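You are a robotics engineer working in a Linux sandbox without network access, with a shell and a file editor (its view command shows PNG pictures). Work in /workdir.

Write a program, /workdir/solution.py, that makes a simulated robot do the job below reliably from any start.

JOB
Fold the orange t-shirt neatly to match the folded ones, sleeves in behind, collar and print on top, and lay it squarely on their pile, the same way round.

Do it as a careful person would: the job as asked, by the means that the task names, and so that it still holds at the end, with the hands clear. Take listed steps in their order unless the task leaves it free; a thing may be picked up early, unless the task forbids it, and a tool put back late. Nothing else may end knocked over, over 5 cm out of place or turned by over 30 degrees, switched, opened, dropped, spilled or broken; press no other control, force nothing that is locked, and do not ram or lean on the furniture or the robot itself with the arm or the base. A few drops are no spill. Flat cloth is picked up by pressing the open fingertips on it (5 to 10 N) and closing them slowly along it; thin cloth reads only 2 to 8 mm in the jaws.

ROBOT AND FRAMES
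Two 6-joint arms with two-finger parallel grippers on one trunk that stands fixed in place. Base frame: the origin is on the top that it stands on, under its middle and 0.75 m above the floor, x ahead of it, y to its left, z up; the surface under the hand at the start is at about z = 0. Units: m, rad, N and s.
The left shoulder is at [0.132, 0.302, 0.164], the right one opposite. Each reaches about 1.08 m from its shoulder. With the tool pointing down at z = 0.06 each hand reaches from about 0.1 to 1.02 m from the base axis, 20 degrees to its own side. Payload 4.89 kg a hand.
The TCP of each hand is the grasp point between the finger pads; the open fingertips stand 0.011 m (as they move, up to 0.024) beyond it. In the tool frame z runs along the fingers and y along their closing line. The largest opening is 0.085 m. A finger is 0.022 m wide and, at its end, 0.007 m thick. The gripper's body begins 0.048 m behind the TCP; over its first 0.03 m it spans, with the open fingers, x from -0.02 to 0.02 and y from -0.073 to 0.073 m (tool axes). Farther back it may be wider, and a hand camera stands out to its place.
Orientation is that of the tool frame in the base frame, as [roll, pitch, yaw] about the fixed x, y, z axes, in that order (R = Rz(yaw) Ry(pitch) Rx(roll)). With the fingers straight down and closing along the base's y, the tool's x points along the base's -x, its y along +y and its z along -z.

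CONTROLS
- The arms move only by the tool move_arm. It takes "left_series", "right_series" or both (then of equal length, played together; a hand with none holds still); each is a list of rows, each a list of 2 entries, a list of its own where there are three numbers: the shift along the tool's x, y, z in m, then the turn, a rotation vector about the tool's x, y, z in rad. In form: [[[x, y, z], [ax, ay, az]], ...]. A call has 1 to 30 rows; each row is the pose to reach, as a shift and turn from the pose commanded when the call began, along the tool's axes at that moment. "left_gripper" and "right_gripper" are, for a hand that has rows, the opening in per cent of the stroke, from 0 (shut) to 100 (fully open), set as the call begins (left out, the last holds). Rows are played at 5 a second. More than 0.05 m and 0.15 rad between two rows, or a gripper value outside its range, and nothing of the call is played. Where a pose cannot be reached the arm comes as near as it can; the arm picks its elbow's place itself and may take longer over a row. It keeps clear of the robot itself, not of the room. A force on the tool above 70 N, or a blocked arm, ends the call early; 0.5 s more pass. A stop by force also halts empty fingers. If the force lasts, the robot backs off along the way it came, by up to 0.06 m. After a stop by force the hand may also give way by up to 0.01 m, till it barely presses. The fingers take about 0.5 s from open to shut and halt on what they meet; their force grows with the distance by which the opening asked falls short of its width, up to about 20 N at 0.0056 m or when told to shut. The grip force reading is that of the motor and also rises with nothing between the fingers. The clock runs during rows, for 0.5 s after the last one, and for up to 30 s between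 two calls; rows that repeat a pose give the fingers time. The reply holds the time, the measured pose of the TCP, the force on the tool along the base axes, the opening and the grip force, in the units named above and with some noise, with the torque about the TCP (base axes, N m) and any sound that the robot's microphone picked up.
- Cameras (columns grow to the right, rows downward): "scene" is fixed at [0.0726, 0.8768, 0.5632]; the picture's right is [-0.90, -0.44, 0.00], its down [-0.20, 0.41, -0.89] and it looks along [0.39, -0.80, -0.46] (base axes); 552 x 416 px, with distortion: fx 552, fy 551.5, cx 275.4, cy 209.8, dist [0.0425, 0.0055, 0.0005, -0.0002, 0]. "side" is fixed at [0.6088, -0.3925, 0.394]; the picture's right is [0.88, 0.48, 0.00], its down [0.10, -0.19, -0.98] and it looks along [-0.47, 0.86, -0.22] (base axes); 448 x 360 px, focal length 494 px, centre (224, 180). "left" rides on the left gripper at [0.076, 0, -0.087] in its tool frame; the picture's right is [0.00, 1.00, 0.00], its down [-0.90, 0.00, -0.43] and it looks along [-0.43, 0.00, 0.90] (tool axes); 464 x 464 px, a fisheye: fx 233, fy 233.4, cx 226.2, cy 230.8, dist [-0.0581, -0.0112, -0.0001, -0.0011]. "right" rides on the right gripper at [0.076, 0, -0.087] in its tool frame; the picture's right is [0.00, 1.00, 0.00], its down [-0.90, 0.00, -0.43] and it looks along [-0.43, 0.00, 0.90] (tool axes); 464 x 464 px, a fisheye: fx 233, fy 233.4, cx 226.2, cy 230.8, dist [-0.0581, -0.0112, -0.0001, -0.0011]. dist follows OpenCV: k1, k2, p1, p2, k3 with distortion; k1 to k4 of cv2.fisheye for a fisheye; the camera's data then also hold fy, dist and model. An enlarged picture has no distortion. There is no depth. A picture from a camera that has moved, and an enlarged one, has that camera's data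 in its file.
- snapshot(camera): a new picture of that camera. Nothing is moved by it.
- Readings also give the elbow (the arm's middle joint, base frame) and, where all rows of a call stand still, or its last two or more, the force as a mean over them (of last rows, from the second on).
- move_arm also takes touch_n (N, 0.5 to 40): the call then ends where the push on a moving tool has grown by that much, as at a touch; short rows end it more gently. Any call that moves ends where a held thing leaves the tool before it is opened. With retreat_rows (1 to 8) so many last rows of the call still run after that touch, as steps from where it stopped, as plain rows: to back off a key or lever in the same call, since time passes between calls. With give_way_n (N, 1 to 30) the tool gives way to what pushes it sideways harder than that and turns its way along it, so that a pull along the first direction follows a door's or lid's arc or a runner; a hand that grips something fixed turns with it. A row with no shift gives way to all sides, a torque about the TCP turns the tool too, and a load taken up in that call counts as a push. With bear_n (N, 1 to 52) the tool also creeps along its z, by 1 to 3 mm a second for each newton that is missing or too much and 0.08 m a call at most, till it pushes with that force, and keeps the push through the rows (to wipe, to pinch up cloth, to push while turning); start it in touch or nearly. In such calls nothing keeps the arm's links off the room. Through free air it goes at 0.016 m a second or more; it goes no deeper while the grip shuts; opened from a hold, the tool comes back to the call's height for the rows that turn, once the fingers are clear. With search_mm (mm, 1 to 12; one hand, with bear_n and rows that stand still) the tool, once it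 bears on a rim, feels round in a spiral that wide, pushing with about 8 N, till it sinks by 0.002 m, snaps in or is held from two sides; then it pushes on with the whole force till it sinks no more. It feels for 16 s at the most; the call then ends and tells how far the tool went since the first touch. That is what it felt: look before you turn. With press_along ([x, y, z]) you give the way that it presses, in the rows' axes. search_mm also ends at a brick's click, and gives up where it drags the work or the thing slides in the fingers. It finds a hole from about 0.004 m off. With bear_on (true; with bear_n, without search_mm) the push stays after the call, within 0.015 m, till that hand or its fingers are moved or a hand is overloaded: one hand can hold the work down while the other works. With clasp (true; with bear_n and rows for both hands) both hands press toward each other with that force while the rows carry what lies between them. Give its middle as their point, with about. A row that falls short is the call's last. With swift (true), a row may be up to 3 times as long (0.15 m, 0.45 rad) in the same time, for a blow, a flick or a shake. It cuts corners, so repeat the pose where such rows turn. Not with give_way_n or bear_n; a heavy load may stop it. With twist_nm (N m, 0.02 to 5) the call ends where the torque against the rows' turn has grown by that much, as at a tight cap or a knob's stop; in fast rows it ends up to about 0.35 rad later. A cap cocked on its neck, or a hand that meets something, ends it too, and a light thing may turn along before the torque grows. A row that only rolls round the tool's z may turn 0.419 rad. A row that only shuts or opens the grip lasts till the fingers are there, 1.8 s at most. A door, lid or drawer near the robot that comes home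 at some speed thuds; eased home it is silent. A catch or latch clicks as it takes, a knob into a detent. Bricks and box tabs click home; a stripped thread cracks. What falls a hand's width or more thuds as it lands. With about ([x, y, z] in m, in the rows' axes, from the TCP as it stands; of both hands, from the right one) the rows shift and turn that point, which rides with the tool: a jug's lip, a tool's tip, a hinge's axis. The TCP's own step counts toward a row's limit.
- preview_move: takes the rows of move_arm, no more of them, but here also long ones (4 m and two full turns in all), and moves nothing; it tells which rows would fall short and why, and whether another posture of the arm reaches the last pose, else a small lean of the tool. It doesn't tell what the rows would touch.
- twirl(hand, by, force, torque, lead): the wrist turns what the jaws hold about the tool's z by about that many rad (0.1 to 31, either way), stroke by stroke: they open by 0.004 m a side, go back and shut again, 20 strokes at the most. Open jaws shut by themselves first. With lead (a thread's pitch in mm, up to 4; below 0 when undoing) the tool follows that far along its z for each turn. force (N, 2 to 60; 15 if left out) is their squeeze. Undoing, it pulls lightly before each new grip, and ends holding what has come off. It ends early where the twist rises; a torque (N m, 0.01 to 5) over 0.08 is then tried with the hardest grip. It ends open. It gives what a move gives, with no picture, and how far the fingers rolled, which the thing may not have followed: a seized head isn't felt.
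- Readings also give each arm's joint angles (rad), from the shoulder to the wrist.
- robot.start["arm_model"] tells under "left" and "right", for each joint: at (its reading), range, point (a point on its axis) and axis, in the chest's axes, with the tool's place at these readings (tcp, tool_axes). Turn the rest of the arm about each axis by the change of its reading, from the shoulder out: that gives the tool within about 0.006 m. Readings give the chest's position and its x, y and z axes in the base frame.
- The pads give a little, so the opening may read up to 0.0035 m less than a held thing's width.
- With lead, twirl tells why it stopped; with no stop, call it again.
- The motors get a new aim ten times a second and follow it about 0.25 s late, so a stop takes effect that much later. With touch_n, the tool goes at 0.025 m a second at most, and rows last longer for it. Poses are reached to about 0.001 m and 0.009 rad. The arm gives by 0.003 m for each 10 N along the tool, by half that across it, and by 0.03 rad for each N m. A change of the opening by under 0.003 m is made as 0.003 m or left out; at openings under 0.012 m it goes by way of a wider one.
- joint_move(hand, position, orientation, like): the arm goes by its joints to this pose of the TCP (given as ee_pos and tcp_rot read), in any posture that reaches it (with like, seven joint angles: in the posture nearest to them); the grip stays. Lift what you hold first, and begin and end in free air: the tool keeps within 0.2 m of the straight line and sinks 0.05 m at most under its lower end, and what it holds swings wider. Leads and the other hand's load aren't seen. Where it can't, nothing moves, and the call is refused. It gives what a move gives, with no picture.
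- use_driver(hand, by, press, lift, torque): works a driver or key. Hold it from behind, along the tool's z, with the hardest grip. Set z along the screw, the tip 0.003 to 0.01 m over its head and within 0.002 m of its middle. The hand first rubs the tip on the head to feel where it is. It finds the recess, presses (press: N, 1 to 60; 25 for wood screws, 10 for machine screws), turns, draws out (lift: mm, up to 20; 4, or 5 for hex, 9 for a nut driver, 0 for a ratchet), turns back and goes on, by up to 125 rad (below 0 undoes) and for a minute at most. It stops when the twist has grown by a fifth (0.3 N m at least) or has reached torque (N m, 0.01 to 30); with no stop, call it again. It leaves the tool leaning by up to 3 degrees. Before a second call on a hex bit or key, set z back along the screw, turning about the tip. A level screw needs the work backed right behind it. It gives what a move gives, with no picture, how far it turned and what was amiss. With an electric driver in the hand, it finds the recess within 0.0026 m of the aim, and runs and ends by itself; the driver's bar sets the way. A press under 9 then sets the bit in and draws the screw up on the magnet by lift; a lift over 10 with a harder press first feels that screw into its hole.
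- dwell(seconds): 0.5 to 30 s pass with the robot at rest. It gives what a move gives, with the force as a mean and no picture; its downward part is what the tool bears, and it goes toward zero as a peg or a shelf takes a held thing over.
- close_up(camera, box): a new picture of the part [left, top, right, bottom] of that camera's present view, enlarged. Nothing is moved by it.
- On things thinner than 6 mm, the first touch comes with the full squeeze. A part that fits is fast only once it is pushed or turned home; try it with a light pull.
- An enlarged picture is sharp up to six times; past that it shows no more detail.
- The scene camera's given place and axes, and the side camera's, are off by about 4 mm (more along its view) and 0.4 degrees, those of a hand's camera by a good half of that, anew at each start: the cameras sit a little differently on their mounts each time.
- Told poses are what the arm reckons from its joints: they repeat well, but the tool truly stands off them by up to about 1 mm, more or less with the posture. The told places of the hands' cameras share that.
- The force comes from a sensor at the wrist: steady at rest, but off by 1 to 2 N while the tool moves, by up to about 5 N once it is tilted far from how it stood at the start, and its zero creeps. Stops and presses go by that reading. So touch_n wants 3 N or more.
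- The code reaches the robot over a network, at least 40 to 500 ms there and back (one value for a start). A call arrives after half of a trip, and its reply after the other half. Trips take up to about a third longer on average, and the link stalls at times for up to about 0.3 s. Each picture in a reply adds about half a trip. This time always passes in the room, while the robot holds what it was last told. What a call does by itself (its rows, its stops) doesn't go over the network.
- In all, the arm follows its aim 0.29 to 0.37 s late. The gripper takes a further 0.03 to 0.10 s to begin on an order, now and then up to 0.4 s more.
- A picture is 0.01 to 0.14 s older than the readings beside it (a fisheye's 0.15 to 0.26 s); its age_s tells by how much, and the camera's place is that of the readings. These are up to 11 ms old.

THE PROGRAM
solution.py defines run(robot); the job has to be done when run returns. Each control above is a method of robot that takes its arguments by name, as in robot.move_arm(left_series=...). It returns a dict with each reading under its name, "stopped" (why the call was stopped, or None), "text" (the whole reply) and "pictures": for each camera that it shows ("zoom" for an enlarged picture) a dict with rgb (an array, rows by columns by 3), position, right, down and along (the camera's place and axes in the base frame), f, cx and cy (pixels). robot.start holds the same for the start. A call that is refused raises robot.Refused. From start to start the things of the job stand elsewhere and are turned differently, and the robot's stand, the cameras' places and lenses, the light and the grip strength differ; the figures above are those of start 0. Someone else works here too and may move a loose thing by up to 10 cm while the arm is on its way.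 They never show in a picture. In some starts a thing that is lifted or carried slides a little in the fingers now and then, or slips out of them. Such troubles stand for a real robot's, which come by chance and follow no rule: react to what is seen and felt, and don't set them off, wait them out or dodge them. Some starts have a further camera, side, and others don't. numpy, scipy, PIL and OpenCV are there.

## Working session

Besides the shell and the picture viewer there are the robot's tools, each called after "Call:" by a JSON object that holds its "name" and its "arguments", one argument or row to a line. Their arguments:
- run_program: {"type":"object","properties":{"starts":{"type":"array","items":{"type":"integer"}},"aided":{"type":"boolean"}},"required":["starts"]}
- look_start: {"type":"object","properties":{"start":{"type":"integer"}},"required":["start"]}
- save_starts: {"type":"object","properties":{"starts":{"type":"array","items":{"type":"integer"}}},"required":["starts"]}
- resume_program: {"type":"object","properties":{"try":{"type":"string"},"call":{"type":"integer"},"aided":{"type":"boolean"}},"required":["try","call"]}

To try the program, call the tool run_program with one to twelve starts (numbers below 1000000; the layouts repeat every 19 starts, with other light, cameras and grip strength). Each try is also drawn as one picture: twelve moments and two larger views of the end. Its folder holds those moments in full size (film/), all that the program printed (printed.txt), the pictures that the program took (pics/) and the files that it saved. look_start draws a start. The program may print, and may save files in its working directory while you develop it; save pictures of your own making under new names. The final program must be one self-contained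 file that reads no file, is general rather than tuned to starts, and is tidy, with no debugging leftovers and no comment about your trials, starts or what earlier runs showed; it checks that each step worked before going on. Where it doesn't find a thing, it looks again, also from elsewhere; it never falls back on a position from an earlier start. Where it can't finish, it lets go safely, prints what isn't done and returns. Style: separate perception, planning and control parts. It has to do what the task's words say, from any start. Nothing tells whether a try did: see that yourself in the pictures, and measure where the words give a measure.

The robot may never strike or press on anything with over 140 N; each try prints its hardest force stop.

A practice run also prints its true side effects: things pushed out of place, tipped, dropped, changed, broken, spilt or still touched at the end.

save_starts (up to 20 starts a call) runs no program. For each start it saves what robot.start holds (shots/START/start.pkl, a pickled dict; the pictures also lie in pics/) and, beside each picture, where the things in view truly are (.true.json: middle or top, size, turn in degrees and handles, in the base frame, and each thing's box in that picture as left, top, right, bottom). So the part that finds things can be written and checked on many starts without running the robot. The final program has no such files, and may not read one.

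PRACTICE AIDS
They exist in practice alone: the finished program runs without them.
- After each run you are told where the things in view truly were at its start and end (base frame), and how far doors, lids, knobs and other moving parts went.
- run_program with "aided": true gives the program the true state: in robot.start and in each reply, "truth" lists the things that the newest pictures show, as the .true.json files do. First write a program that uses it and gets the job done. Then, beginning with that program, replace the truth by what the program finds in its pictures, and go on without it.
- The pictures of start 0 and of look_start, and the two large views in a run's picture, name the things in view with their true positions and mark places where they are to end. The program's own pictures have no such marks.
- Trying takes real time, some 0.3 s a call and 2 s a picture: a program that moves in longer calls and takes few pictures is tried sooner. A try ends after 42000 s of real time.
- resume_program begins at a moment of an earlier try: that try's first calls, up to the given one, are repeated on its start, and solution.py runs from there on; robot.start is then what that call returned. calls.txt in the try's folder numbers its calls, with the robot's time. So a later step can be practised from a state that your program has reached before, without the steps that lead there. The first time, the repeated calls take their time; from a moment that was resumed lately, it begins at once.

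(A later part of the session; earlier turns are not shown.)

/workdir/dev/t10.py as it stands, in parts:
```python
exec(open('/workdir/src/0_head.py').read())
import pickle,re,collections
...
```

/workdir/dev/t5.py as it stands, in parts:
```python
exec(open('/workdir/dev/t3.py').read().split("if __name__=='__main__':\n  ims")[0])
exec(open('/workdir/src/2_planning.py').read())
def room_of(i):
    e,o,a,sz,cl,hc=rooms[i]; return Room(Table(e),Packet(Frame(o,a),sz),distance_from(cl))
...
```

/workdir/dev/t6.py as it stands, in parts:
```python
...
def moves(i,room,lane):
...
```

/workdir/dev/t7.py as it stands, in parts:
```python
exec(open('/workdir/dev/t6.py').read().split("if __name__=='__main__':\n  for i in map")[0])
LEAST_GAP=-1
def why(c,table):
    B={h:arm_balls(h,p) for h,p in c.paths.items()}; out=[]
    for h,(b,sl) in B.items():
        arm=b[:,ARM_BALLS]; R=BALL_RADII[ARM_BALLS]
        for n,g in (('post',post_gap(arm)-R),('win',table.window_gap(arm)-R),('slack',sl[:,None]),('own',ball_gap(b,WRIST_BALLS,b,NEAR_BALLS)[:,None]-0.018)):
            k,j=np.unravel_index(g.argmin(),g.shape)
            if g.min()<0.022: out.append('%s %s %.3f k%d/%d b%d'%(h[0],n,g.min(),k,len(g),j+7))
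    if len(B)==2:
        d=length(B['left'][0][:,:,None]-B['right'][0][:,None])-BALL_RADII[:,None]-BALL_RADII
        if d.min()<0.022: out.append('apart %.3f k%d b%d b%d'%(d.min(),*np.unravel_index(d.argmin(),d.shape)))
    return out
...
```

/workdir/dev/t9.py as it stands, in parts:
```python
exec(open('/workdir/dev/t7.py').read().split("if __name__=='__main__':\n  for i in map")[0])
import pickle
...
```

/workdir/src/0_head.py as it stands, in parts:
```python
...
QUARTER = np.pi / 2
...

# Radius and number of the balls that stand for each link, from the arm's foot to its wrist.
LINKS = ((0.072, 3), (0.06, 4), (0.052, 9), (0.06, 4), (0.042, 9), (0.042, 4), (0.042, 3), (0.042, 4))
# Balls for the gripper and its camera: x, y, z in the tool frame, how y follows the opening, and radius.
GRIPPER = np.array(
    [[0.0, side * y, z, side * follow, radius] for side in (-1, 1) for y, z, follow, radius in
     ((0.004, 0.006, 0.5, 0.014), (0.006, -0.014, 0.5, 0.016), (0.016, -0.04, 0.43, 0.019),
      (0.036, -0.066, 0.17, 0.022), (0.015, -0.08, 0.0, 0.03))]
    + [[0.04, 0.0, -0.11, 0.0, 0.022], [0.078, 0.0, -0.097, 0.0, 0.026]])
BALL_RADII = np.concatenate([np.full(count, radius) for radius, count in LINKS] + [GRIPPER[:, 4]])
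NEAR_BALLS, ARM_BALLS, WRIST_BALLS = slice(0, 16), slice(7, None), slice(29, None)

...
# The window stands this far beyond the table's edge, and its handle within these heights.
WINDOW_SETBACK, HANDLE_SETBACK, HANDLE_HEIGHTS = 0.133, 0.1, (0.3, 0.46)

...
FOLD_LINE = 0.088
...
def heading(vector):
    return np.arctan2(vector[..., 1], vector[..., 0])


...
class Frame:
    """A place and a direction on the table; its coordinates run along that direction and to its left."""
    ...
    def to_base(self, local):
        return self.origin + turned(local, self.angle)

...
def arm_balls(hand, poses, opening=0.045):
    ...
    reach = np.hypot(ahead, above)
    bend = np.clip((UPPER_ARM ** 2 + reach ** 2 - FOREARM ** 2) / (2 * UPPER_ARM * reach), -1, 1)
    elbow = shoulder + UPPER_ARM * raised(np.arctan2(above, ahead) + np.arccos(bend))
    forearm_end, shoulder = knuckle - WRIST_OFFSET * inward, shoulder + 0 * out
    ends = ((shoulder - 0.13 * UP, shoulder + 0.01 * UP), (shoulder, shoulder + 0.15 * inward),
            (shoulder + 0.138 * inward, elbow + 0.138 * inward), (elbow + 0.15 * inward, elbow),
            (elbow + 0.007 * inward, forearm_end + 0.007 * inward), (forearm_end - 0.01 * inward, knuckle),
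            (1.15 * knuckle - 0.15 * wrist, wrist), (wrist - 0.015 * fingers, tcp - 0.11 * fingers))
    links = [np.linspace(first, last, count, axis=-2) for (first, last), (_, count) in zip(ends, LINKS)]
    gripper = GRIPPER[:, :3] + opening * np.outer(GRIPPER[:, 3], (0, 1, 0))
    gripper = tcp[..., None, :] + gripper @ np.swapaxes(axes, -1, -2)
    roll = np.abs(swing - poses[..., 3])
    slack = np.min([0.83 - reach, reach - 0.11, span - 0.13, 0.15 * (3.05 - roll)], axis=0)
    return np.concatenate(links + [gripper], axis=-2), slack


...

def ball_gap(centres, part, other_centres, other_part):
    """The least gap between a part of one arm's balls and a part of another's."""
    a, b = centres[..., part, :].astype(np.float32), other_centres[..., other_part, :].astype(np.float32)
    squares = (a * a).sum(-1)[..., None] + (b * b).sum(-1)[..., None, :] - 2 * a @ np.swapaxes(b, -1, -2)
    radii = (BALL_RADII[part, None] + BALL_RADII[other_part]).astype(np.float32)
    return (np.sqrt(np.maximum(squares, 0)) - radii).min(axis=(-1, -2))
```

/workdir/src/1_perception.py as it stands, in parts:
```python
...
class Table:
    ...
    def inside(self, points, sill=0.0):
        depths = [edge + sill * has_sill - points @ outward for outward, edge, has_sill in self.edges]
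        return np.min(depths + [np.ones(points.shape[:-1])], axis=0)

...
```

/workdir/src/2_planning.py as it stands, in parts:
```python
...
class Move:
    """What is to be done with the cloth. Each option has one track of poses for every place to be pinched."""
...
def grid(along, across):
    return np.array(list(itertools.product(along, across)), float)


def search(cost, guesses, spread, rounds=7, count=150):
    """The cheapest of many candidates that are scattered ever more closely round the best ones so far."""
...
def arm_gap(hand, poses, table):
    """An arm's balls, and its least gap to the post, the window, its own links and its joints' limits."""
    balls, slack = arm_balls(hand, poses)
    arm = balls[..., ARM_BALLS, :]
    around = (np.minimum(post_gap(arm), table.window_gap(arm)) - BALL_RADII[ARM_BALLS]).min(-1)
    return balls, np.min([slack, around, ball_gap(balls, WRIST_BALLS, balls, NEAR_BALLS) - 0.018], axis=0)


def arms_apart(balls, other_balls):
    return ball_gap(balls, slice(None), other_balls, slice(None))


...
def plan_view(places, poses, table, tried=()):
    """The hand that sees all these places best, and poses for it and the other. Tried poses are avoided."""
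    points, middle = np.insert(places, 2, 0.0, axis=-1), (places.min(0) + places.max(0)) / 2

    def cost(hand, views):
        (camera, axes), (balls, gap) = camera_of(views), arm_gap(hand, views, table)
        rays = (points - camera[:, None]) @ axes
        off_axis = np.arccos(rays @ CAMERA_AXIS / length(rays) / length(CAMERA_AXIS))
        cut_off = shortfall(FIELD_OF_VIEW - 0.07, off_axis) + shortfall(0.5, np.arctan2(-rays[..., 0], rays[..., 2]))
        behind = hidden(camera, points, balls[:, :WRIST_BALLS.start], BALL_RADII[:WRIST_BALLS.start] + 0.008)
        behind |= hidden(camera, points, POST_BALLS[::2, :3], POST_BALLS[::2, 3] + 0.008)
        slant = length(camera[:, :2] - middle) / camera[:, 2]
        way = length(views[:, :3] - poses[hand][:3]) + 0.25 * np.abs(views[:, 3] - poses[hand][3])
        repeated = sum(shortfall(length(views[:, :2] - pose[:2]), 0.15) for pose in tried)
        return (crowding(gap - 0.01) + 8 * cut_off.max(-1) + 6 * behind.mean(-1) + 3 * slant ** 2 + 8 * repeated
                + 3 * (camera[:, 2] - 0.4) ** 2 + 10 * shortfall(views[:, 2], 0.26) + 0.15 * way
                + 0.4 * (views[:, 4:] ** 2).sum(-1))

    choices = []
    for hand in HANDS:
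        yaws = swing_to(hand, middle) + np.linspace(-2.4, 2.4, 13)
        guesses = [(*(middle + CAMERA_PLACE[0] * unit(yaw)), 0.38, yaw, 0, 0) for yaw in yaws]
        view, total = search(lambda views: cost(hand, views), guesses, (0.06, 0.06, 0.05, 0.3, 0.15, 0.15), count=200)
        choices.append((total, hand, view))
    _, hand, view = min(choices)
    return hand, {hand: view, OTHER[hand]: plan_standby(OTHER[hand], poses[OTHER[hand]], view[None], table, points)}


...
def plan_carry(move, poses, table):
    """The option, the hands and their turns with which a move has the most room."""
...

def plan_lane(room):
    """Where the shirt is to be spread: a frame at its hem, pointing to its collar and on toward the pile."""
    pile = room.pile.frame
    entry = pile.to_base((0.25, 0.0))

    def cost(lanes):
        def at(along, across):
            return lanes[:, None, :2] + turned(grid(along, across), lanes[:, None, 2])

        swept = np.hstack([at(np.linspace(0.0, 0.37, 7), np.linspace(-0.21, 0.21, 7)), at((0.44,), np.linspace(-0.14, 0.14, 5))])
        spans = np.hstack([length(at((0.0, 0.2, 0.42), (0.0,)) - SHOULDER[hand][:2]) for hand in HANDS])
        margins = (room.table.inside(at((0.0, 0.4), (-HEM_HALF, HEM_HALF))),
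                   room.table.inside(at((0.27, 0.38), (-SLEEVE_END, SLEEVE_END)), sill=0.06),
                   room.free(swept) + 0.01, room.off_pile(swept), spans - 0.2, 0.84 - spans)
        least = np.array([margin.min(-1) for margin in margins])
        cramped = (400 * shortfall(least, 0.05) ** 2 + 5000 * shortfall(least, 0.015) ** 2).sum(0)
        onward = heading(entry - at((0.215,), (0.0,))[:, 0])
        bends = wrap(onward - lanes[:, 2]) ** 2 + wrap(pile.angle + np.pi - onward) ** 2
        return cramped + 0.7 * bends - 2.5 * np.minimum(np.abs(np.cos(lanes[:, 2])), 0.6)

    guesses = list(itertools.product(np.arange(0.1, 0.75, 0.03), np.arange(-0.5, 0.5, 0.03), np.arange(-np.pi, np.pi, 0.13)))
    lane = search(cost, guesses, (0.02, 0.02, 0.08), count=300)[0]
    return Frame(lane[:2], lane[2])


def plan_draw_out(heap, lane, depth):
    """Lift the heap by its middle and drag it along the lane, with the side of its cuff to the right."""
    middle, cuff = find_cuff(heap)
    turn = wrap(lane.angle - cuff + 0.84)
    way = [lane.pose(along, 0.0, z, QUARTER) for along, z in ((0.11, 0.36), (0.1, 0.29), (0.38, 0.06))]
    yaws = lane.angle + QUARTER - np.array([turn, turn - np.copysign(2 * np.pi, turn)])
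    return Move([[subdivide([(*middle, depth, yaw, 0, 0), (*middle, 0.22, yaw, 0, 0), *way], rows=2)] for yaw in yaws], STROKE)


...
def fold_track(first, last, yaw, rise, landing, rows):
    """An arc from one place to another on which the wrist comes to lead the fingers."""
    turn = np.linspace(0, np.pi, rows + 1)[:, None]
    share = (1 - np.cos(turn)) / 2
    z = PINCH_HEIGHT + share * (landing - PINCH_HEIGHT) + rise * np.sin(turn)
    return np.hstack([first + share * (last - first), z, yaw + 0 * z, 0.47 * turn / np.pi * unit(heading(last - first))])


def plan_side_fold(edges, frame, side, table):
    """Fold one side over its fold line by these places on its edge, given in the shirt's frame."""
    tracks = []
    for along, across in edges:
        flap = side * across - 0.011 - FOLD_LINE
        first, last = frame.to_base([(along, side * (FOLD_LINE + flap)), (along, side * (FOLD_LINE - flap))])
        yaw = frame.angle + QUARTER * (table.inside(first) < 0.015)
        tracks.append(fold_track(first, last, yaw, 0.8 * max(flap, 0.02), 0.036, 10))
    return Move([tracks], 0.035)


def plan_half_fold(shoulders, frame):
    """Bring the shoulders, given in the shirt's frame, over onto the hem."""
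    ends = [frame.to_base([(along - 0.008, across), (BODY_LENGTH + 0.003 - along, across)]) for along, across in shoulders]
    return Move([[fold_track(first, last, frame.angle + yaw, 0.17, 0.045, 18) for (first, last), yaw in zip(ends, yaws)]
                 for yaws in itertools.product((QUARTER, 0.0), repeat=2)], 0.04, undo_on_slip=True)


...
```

View /workdir/viz/a.png

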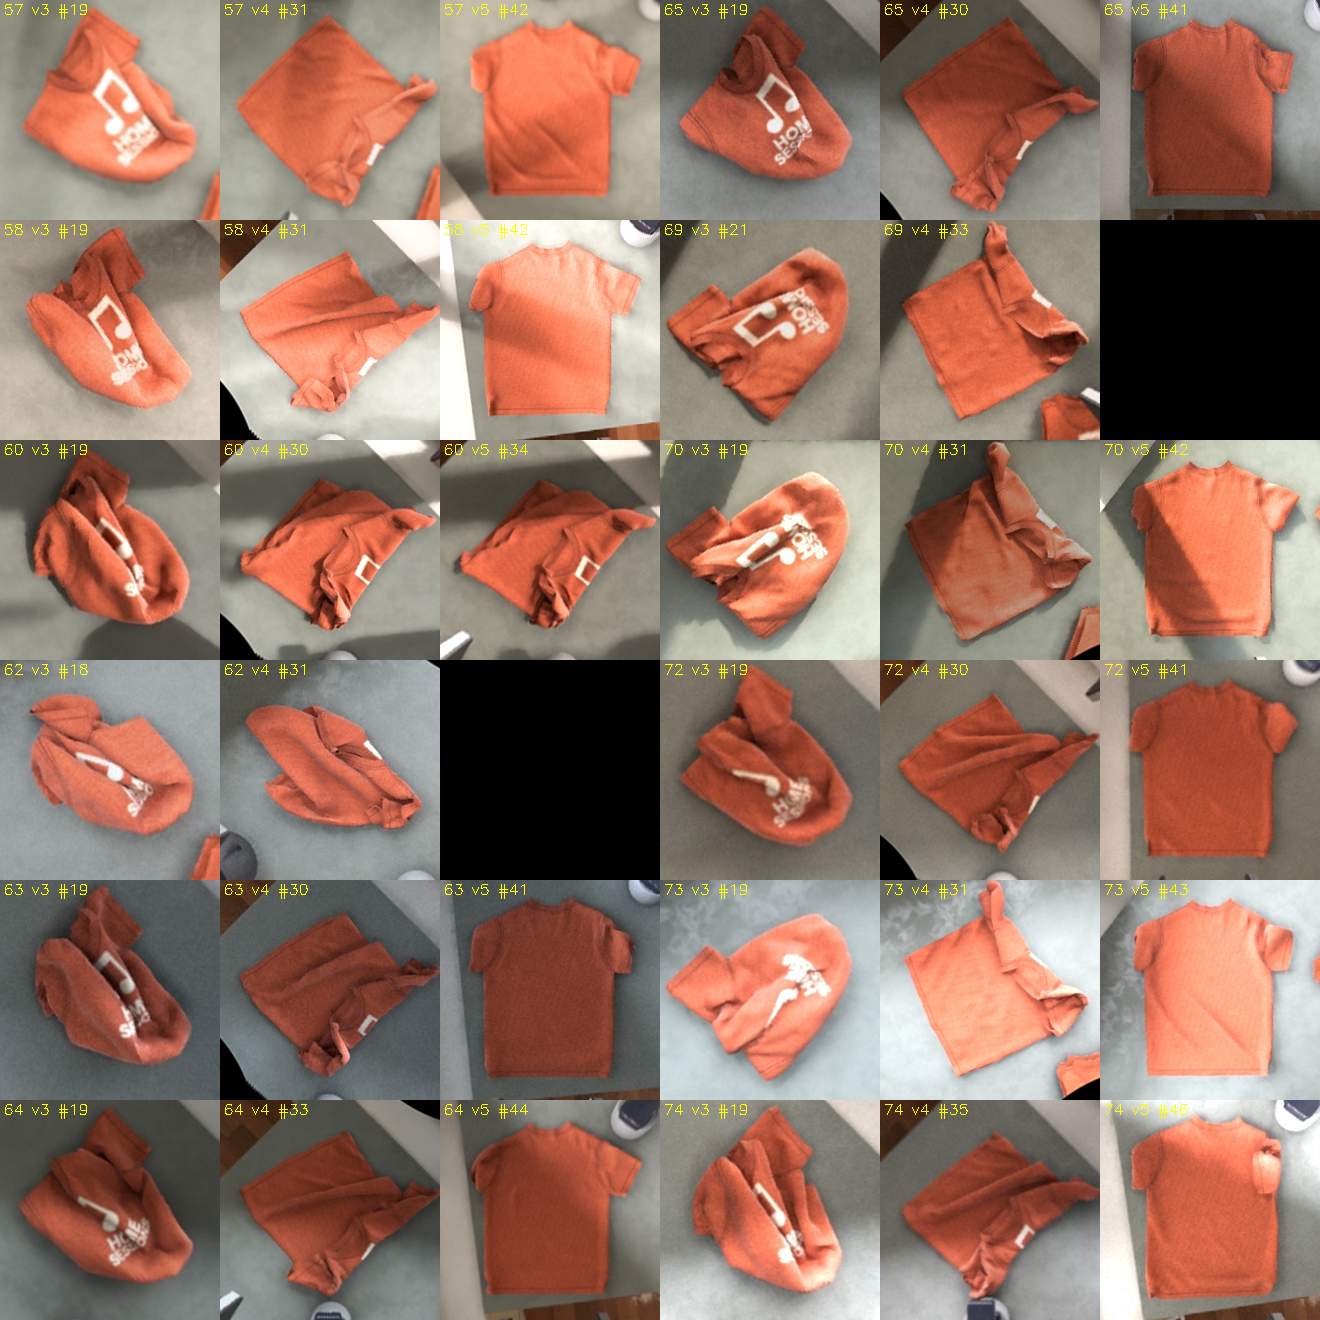

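```bash
cd /workdir; export OMP_NUM_THREADS=1 OPENBLAS_NUM_THREADS=1; git init -q . 2>/dev/null; cp -r src /tmp/src_018; python - <<'EOF'
import re
def sub(f,a,b):
    s=open(f).read(); assert s.count(a)==1,(a,s.count(a)); open(f,'w').write(s.replace(a,b))
H,P='src/0_head.py','src/2_planning.py'
sub(H,"""# Radius and number of the balls that stand for each link, from the arm's foot to its wrist.
LINKS = ((0.072, 3), (0.06, 4), (0.052, 9), (0.06, 4), (0.042, 9), (0.042, 4), (0.042, 3), (0.042, 4))
""","""# The balls that stand for each link, from the arm's foot to its wrist: their number, their radius, and the
# berth that the robot keeps between them and the other arm.
LINKS = np.array([(3, 0.072, 0.02), (4, 0.06, 0.024), (9, 0.052, 0.02), (4, 0.06, 0.02), (9, 0.042, 0.02),
                  (4, 0.042, 0.006), (3, 0.042, 0.003), (4, 0.042, 0.003)])
LINK_BALLS = LINKS[:, 0].astype(int)
""")
sub(H,"""BALL_RADII = np.concatenate([np.full(count, radius) for radius, count in LINKS] + [GRIPPER[:, 4]])
""","""BALL_RADII = np.append(LINKS[:, 1].repeat(LINK_BALLS), GRIPPER[:, 4])
BERTH_RADII = np.append(LINKS[:, 1:].sum(-1).repeat(LINK_BALLS), GRIPPER[:, 4])
""")
sub(H,"for (first, last), (_, count) in zip(ends, LINKS)]","for (first, last), count in zip(ends, LINK_BALLS)]")
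sub(H,"""def ball_gap(centres, part, other_centres, other_part):
    \"\"\"The least gap between a part of one arm's balls and a part of another's.\"\"\"
    a, b = centres[..., part, :].astype(np.float32), other_centres[..., other_part, :].astype(np.float32)
    squares = (a * a).sum(-1)[..., None] + (b * b).sum(-1)[..., None, :] - 2 * a @ np.swapaxes(b, -1, -2)
    radii = (BALL_RADII[part, None] + BALL_RADII[other_part]).astype(np.float32)
    return (np.sqrt(np.maximum(squares, 0)) - radii).min(axis=(-1, -2))
""","""def ball_gap(centres, radii, other_centres, other_radii):
    \"\"\"The least gap between two sets of balls.\"\"\"
    a, b = centres.astype(np.float32), other_centres.astype(np.float32)
    squares = (a * a).sum(-1)[..., None] + (b * b).sum(-1)[..., None, :] - 2 * a @ np.swapaxes(b, -1, -2)
    return (np.sqrt(np.maximum(squares, 0)) - (radii[:, None] + other_radii).astype(np.float32)).min(axis=(-1, -2))
""")
sub(H,"WINDOW_SETBACK, HANDLE_SETBACK, HANDLE_HEIGHTS = 0.133, 0.1, (0.3, 0.46)","WINDOW_SETBACK, HANDLE_SETBACK, HANDLE_HEIGHTS = 0.125, 0.072, (0.29, 0.46)")
sub(P,"""    return balls, np.min([slack, around, ball_gap(balls, WRIST_BALLS, balls, NEAR_BALLS) - 0.018], axis=0)
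""","""    own = ball_gap(balls[..., WRIST_BALLS, :], BALL_RADII[WRIST_BALLS], balls[..., NEAR_BALLS, :], BERTH_RADII[NEAR_BALLS])
    return balls, np.min([slack, around, own], axis=0)
""")
sub(P,"ball_gap(balls, slice(None), other_balls, slice(None))","ball_gap(balls, BERTH_RADII, other_balls, BERTH_RADII)")
sub(P,"""    tracks = []
    for along, across in edges:
        flap = side * across - 0.011 - FOLD_LINE
        first, last = frame.to_base([(along, side * (FOLD_LINE + flap)), (along, side * (FOLD_LINE - flap))])
        yaw = frame.angle + QUARTER * (table.inside(first) < 0.015)
        tracks.append(fold_track(first, last, yaw, 0.8 * max(flap, 0.02), 0.036, 10))
    return Move([tracks], 0.035)
""","""    choices = []
    for along, across in edges:
        flap = side * across - 0.011 - FOLD_LINE
        first, last = frame.to_base([(along, side * (FOLD_LINE + flap)), (along, side * (FOLD_LINE - flap))])
        yaws = (0.0, QUARTER) if table.inside(first) > 0.015 else (QUARTER,)
        choices.append([fold_track(first, last, frame.angle + yaw, 0.8 * max(flap, 0.02), 0.036, 10) for yaw in yaws])
    return Move(list(itertools.product(*choices)), 0.035)
""")
sub(P,"for yaws in itertools.product((QUARTER, 0.0), repeat=2)], 0.04, undo_on_slip=True)","for yaws in QUARTER + grid(*[(0.0, 0.35, -0.35)] * 2)], 0.04, undo_on_slip=True)")
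sub('dev/t7.py',"ball_gap(b,WRIST_BALLS,b,NEAR_BALLS)[:,None]-0.018","ball_gap(b[:,WRIST_BALLS],BALL_RADII[WRIST_BALLS],b[:,NEAR_BALLS],BERTH_RADII[NEAR_BALLS])[:,None]")
sub('dev/t7.py',"-BALL_RADII[:,None]-BALL_RADII","-BERTH_RADII[:,None]-BERTH_RADII")
sub('dev/t7.py',"g.min()<0.022","g.min()<0.018"); sub('dev/t7.py',"d.min()<0.022","d.min()<0.018")
EOF
rm -rf .git; (python dev/t7.py S2,S3,F1,F-1,H,T 0 1 3 7 > /tmp/a.txt &  python dev/t7.py S2,S3,F1,F-1,H,T 12 13 15 8 > /tmp/b.txt; wait); cat /tmp/a.txt /tmp/b.txt
```

```text
0 [0.52  0.221] -127
   S2 rl 0.5 [90, 90] []
   S3 rl 0.1 [-180, -180] []
   F1 lr 0.1 [-180, -180] []
   F-1 lr 0.1 [-180, -180] []
   H rl 0.4 [-90, 90] []
   T l 0.2 [90] []
1 [0.509 0.108] -142
   S2 rl 1.4 [90, 90] []
   S3 rl 0.9 [-180, -180] []
   F1 lr 0.2 [-180, -180] []
   F-1 lr 0.7 [-180, -180] []
   H rl 1.2 [-90, 110] []
   T r 1.2 [-90] []
3 [0.489 0.163] -135
   S2 rl 2.7 [90, 90] []
   S3 rl 2.1 [-180, -180] ['r win 0.016 k1/20 b27']
   F1 lr 1.0 [-180, 90] []
   F-1 lr 1.0 [-180, -180] []
   H rl 1.3 [-90, 110] []
   T l 3.1 [90] []
7 [0.47  0.104] -142
   S2 rl 3.8 [90, 90] ['l post 0.013 k18/21 b41']
   S3 rl 2.4 [-180, -180] []
   F1 lr 0.4 [-180, -180] []
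   F-1 lr 1.4 [-180, -180] ['r post 0.017 k1/14 b51']
   H rl 3.8 [-70, 110] ['l post 0.018 k1/22 b51']
   T r 0.2 [-90] []
12 [0.331 0.326] -52
   S2 lr 0.5 [90, 90] []
   S3 lr 1.8 [0, -180] []
   F1 lr 0.2 [0, 0] []
   F-1 lr 0.1 [0, 0] []
   H lr 7.5 [-90, 110] ['apart 0.011 k20 b6 b51']
   T l 0.1 [90] []
13 [0.27  0.253] -53
   S2 lr 0.1 [90, 90] []
   S3 lr 1.1 [0, -180] []
   F1 lr 0.1 [0, 0] []
   F-1 lr 0.1 [0, 0] []
   H rl 7.2 [90, 90] ['l own 0.017 k19/22 b7']
   T l 0.1 [90] []
15 [0.487 0.163] -135
   S2 rl 2.8 [-90, 90] []
   S3 rl 2.4 [-180, -180] ['r win 0.014 k1/20 b27']
   F1 lr 1.0 [-180, 90] []
   F-1 lr 1.0 [-180, -180] []
   H rl 1.3 [-90, 110] []
   T l 2.6 [90] []
8 [0.521 0.121] -136
   S2 rl 1.6 [90, 90] []
   S3 rl 1.4 [-180, -180] []
   F1 lr 0.5 [-180, 90] []
   F-1 lr 0.5 [-180, -180] []
   H rl 0.4 [-90, 90] []
   T l 3.7 [90] ['l post 0.017 k29/36 b26']
```

```bash
cd /workdir; export OMP_NUM_THREADS=1 OPENBLAS_NUM_THREADS=1; cat > dev/t11.py <<'EOF'
exec(open('/workdir/dev/t7.py').read().split("if __name__=='__main__':\n  for i in map")[0])
src=open('/workdir/src/2_planning.py').read(); src=src[src.index('def plan_lane'):src.index('def plan_draw_out')]
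src=src.replace('def plan_lane(room)','def lane_at(room,ang)').replace('return cramped + 0.7 * bends - 2.5 * np.minimum(np.abs(np.cos(lanes[:, 2])), 0.6)','return cramped+1000*(lanes[:,2]-ang)**2').replace('np.arange(-np.pi, np.pi, 0.13)','[ang]').replace("lane = search(cost, guesses, (0.02, 0.02, 0.08), count=300)[0]","lane,c = search(cost, guesses, (0.02, 0.02, 0.0), count=300)").replace("return Frame(lane[:2], lane[2])","return Frame(lane[:2], lane[2]),c")
exec(src)
poses={'left':np.array([0.36,0.36,0.42,0,0,0]),'right':np.array([0.3,0.04,0.42,0,0,0])}
for i in map(int,sys.argv[1:]):
    room=room_of(i); print(i,[(round(np.degrees(heading(n))),round(d,3),w) for n,d,w in room.table.edges],room.pile.frame.origin.round(2))
    for a in (-170,-150,-135,-120,-60,-45,-30,-10,30,50,130,150):
        lane,c=lane_at(room,np.radians(a))
        if c>3: print('  ',a,'cramped %.1f'%c); continue
        o=[]
        for name,m in moves(i,room,lane):
            if name in('S2','S3','F1','F-1','H'):
                m.options=m.options[:3]; k=plan_carry(m,poses,room.table); o.append('%s %.1f/%.3f'%(name,k.cost,k.gap))
        print('  ',a,lane.origin.round(2),'cramped %.1f'%c,*o,flush=True)
EOF
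(python dev/t11.py 12 0 > /tmp/a.txt &  python dev/t11.py 13 16 > /tmp/b.txt; wait); cat /tmp/a.txt /tmp/b.txt
```

```text
12 [(180, np.float64(0.071), False), (0, np.float64(0.729), True), (90, np.float64(0.651), False)] [ 0.18 -0.07]
   -170 cramped 5.5
   -150 cramped 8.3
   -135 cramped 6.7
   -120 cramped 6.5
   -60 [0.37 0.31] cramped 0.5 S2 0.5/0.028 S3 0.9/0.025 F1 0.1/0.035 F-1 0.1/0.029 H 4.2/0.020
   -45 [0.3  0.34] cramped 0.1 S2 0.5/0.029 S3 5.4/0.008 F1 0.4/0.034 F-1 0.2/0.030 H 13.4/0.006
   -30 [0.27 0.3 ] cramped 0.2 S2 0.2/0.027 S3 1.4/0.023 F1 0.9/0.024 F-1 0.3/0.031 H 29.4/-0.013
   -10 [0.21 0.25] cramped 1.1 S2 0.1/0.030 S3 1.3/0.023 F1 1.5/0.021 F-1 1.1/0.020 H 8.0/-0.001
   30 cramped 3.4
   50 cramped 7.6
   130 [0.56 0.04] cramped 0.5 S2 1.8/0.019 S3 0.3/0.027 F1 0.1/0.060 F-1 0.1/0.042 H 30.2/-0.024
   150 [0.63 0.1 ] cramped 0.5 S2 0.5/0.021 S3 0.0/0.032 F1 0.0/0.049 F-1 0.2/0.025 H 7.6/0.011
0 [(90, np.float64(0.492), False), (180, np.float64(0.121), False), (0, np.float64(0.682), True)] [ 0.11 -0.22]
   -170 [0.55 0.17] cramped 0.0 S2 0.3/0.030 S3 0.0/0.060 F1 0.3/0.031 F-1 1.7/0.022 H 6.7/0.004
   -150 [0.5  0.24] cramped 0.0 S2 0.4/0.032 S3 0.0/0.066 F1 0.5/0.029 F-1 2.0/0.019 H 0.3/0.021
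   -135 [0.53 0.22] cramped 0.0 S2 0.4/0.039 S3 0.0/0.081 F1 0.0/0.093 F-1 0.4/0.021 H 0.3/0.027
   -120 [0.5  0.24] cramped 0.0 S2 0.7/0.025 S3 0.1/0.082 F1 0.1/0.097 F-1 0.1/0.031 H 0.4/0.035
   -60 [0.28 0.29] cramped 0.0 S2 0.8/0.024 S3 1.0/0.023 F1 0.4/0.032 F-1 0.3/0.021 H 7.7/0.013
   -45 [0.23 0.23] cramped 0.0 S2 0.0/0.039 S3 0.6/0.021 F1 0.1/0.035 F-1 0.1/0.038 H 7.5/0.010
   -30 [0.21 0.14] cramped 0.0 S2 0.1/0.039 S3 0.4/0.022 F1 0.0/0.040 F-1 0.5/0.019 H 1.1/0.022
   -10 [0.19 0.17] cramped 0.0 S2 0.1/0.039 S3 1.0/0.021 F1 0.9/0.020 F-1 0.3/0.026 H 1.3/0.035
   30 [ 0.18 -0.01] cramped 0.0 S2 0.1/0.039 S3 0.5/0.031 F1 0.1/0.056 F-1 0.1/0.031 H 1.2/0.018
   50 [ 0.22 -0.07] cramped 0.0 S2 0.0/0.039 S3 4.4/0.005 F1 2.2/0.014 F-1 0.1/0.050 H 0.7/0.025
   130 [ 0.51 -0.08] cramped 0.0 S2 0.2/0.026 S3 0.1/0.072 F1 0.1/0.025 F-1 0.1/0.099 H 4.7/0.020
   150 [ 0.55 -0.02] cramped 0.0 S2 0.1/0.039 S3 0.0/0.080 F1 0.2/0.026 F-1 0.0/0.083 H 2.0/0.021
13 [(90, np.float64(0.5), False), (180, np.float64(0.122), False), (0, np.float64(0.678), True)] [ 0.13 -0.21]
   -170 [0.54 0.19] cramped 0.0 S2 0.6/0.028 S3 0.0/0.045 F1 0.3/0.026 F-1 2.3/0.025 H 9.4/-0.001
   -150 [0.49 0.26] cramped 0.1 S2 0.6/0.030 S3 0.0/0.051 F1 0.6/0.021 F-1 4.3/0.009 H 0.2/0.025
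   -135 [0.51 0.24] cramped 0.1 S2 0.4/0.039 S3 0.0/0.079 F1 0.0/0.090 F-1 0.9/0.026 H 0.3/0.029
   -120 [0.46 0.27] cramped 0.1 S2 0.7/0.020 S3 0.1/0.042 F1 0.1/0.076 F-1 0.5/0.026 H 0.6/0.018
   -60 [0.29 0.31] cramped 0.0 S2 1.1/0.021 S3 1.2/0.031 F1 0.4/0.031 F-1 0.4/0.036 H 15.4/0.010
   -45 [0.23 0.23] cramped 0.0 S2 0.0/0.039 S3 0.5/0.024 F1 0.1/0.028 F-1 0.1/0.033 H 6.2/0.013
   -30 [0.21 0.22] cramped 0.0 S2 0.1/0.039 S3 0.2/0.027 F1 0.2/0.032 F-1 0.4/0.030 H 3.1/0.020
   -10 [0.19 0.18] cramped 0.0 S2 0.1/0.029 S3 1.3/0.020 F1 0.9/0.021 F-1 0.4/0.024 H 1.3/0.028
   30 [0.19 0.  ] cramped 0.1 S2 0.1/0.039 S3 0.5/0.035 F1 0.0/0.037 F-1 0.1/0.025 H 0.8/0.020
   50 [ 0.22 -0.07] cramped 0.0 S2 0.0/0.039 S3 4.1/0.006 F1 2.1/0.014 F-1 0.1/0.050 H 0.7/0.025
   130 [ 0.51 -0.07] cramped 0.0 S2 0.3/0.026 S3 0.1/0.069 F1 0.1/0.026 F-1 0.1/0.095 H 4.6/0.021
   150 [ 0.54 -0.02] cramped 0.0 S2 0.1/0.038 S3 0.0/0.085 F1 0.3/0.018 F-1 0.0/0.079 H 2.1/0.017
16 [(90, np.float64(0.501), False), (180, np.float64(0.124), False), (0, np.float64(0.681), True)] [ 0.12 -0.19]
   -170 [0.58 0.18] cramped 0.0 S2 0.3/0.030 S3 0.0/0.066 F1 0.1/0.035 F-1 1.0/0.022 H 0.4/0.023
   -150 [0.45 0.29] cramped 0.3 S2 2.1/0.018 S3 0.3/0.027 F1 1.0/0.024 F-1 58.7/-0.034 H 5.5/0.011
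   -135 [0.5  0.26] cramped 0.4 S2 0.4/0.039 S3 0.0/0.061 F1 0.0/0.076 F-1 0.9/0.027 H 0.5/0.019
   -120 [0.45 0.29] cramped 0.4 S2 0.8/0.025 S3 0.1/0.031 F1 0.1/0.068 F-1 0.5/0.021 H 1.2/0.022
   -60 [0.29 0.32] cramped 0.0 S2 1.2/0.025 S3 1.2/0.025 F1 0.4/0.027 F-1 0.4/0.035 H 17.4/-0.002
   -45 [0.24 0.25] cramped 0.0 S2 0.0/0.039 S3 0.9/0.022 F1 0.1/0.038 F-1 0.2/0.039 H 12.3/0.005
   -30 [0.21 0.22] cramped 0.0 S2 0.1/0.039 S3 0.2/0.029 F1 0.2/0.033 F-1 0.4/0.031 H 3.2/0.017
   -10 [0.2 0.2] cramped 0.0 S2 0.1/0.035 S3 1.2/0.020 F1 1.1/0.019 F-1 0.4/0.028 H 1.5/0.021
   30 [ 0.21 -0.03] cramped 0.0 S2 0.1/0.039 S3 0.6/0.036 F1 0.1/0.078 F-1 0.0/0.060 H 0.4/0.019
   50 [ 0.24 -0.08] cramped 0.1 S2 0.0/0.039 S3 1.3/0.018 F1 0.7/0.017 F-1 0.1/0.072 H 0.4/0.019
   130 [ 0.52 -0.06] cramped 0.0 S2 0.4/0.021 S3 0.1/0.061 F1 0.1/0.037 F-1 0.1/0.090 H 5.5/0.017
   150 [0.56 0.  ] cramped 0.0 S2 0.1/0.039 S3 0.0/0.073 F1 0.1/0.027 F-1 0.0/0.084 H 2.3/0.011
```

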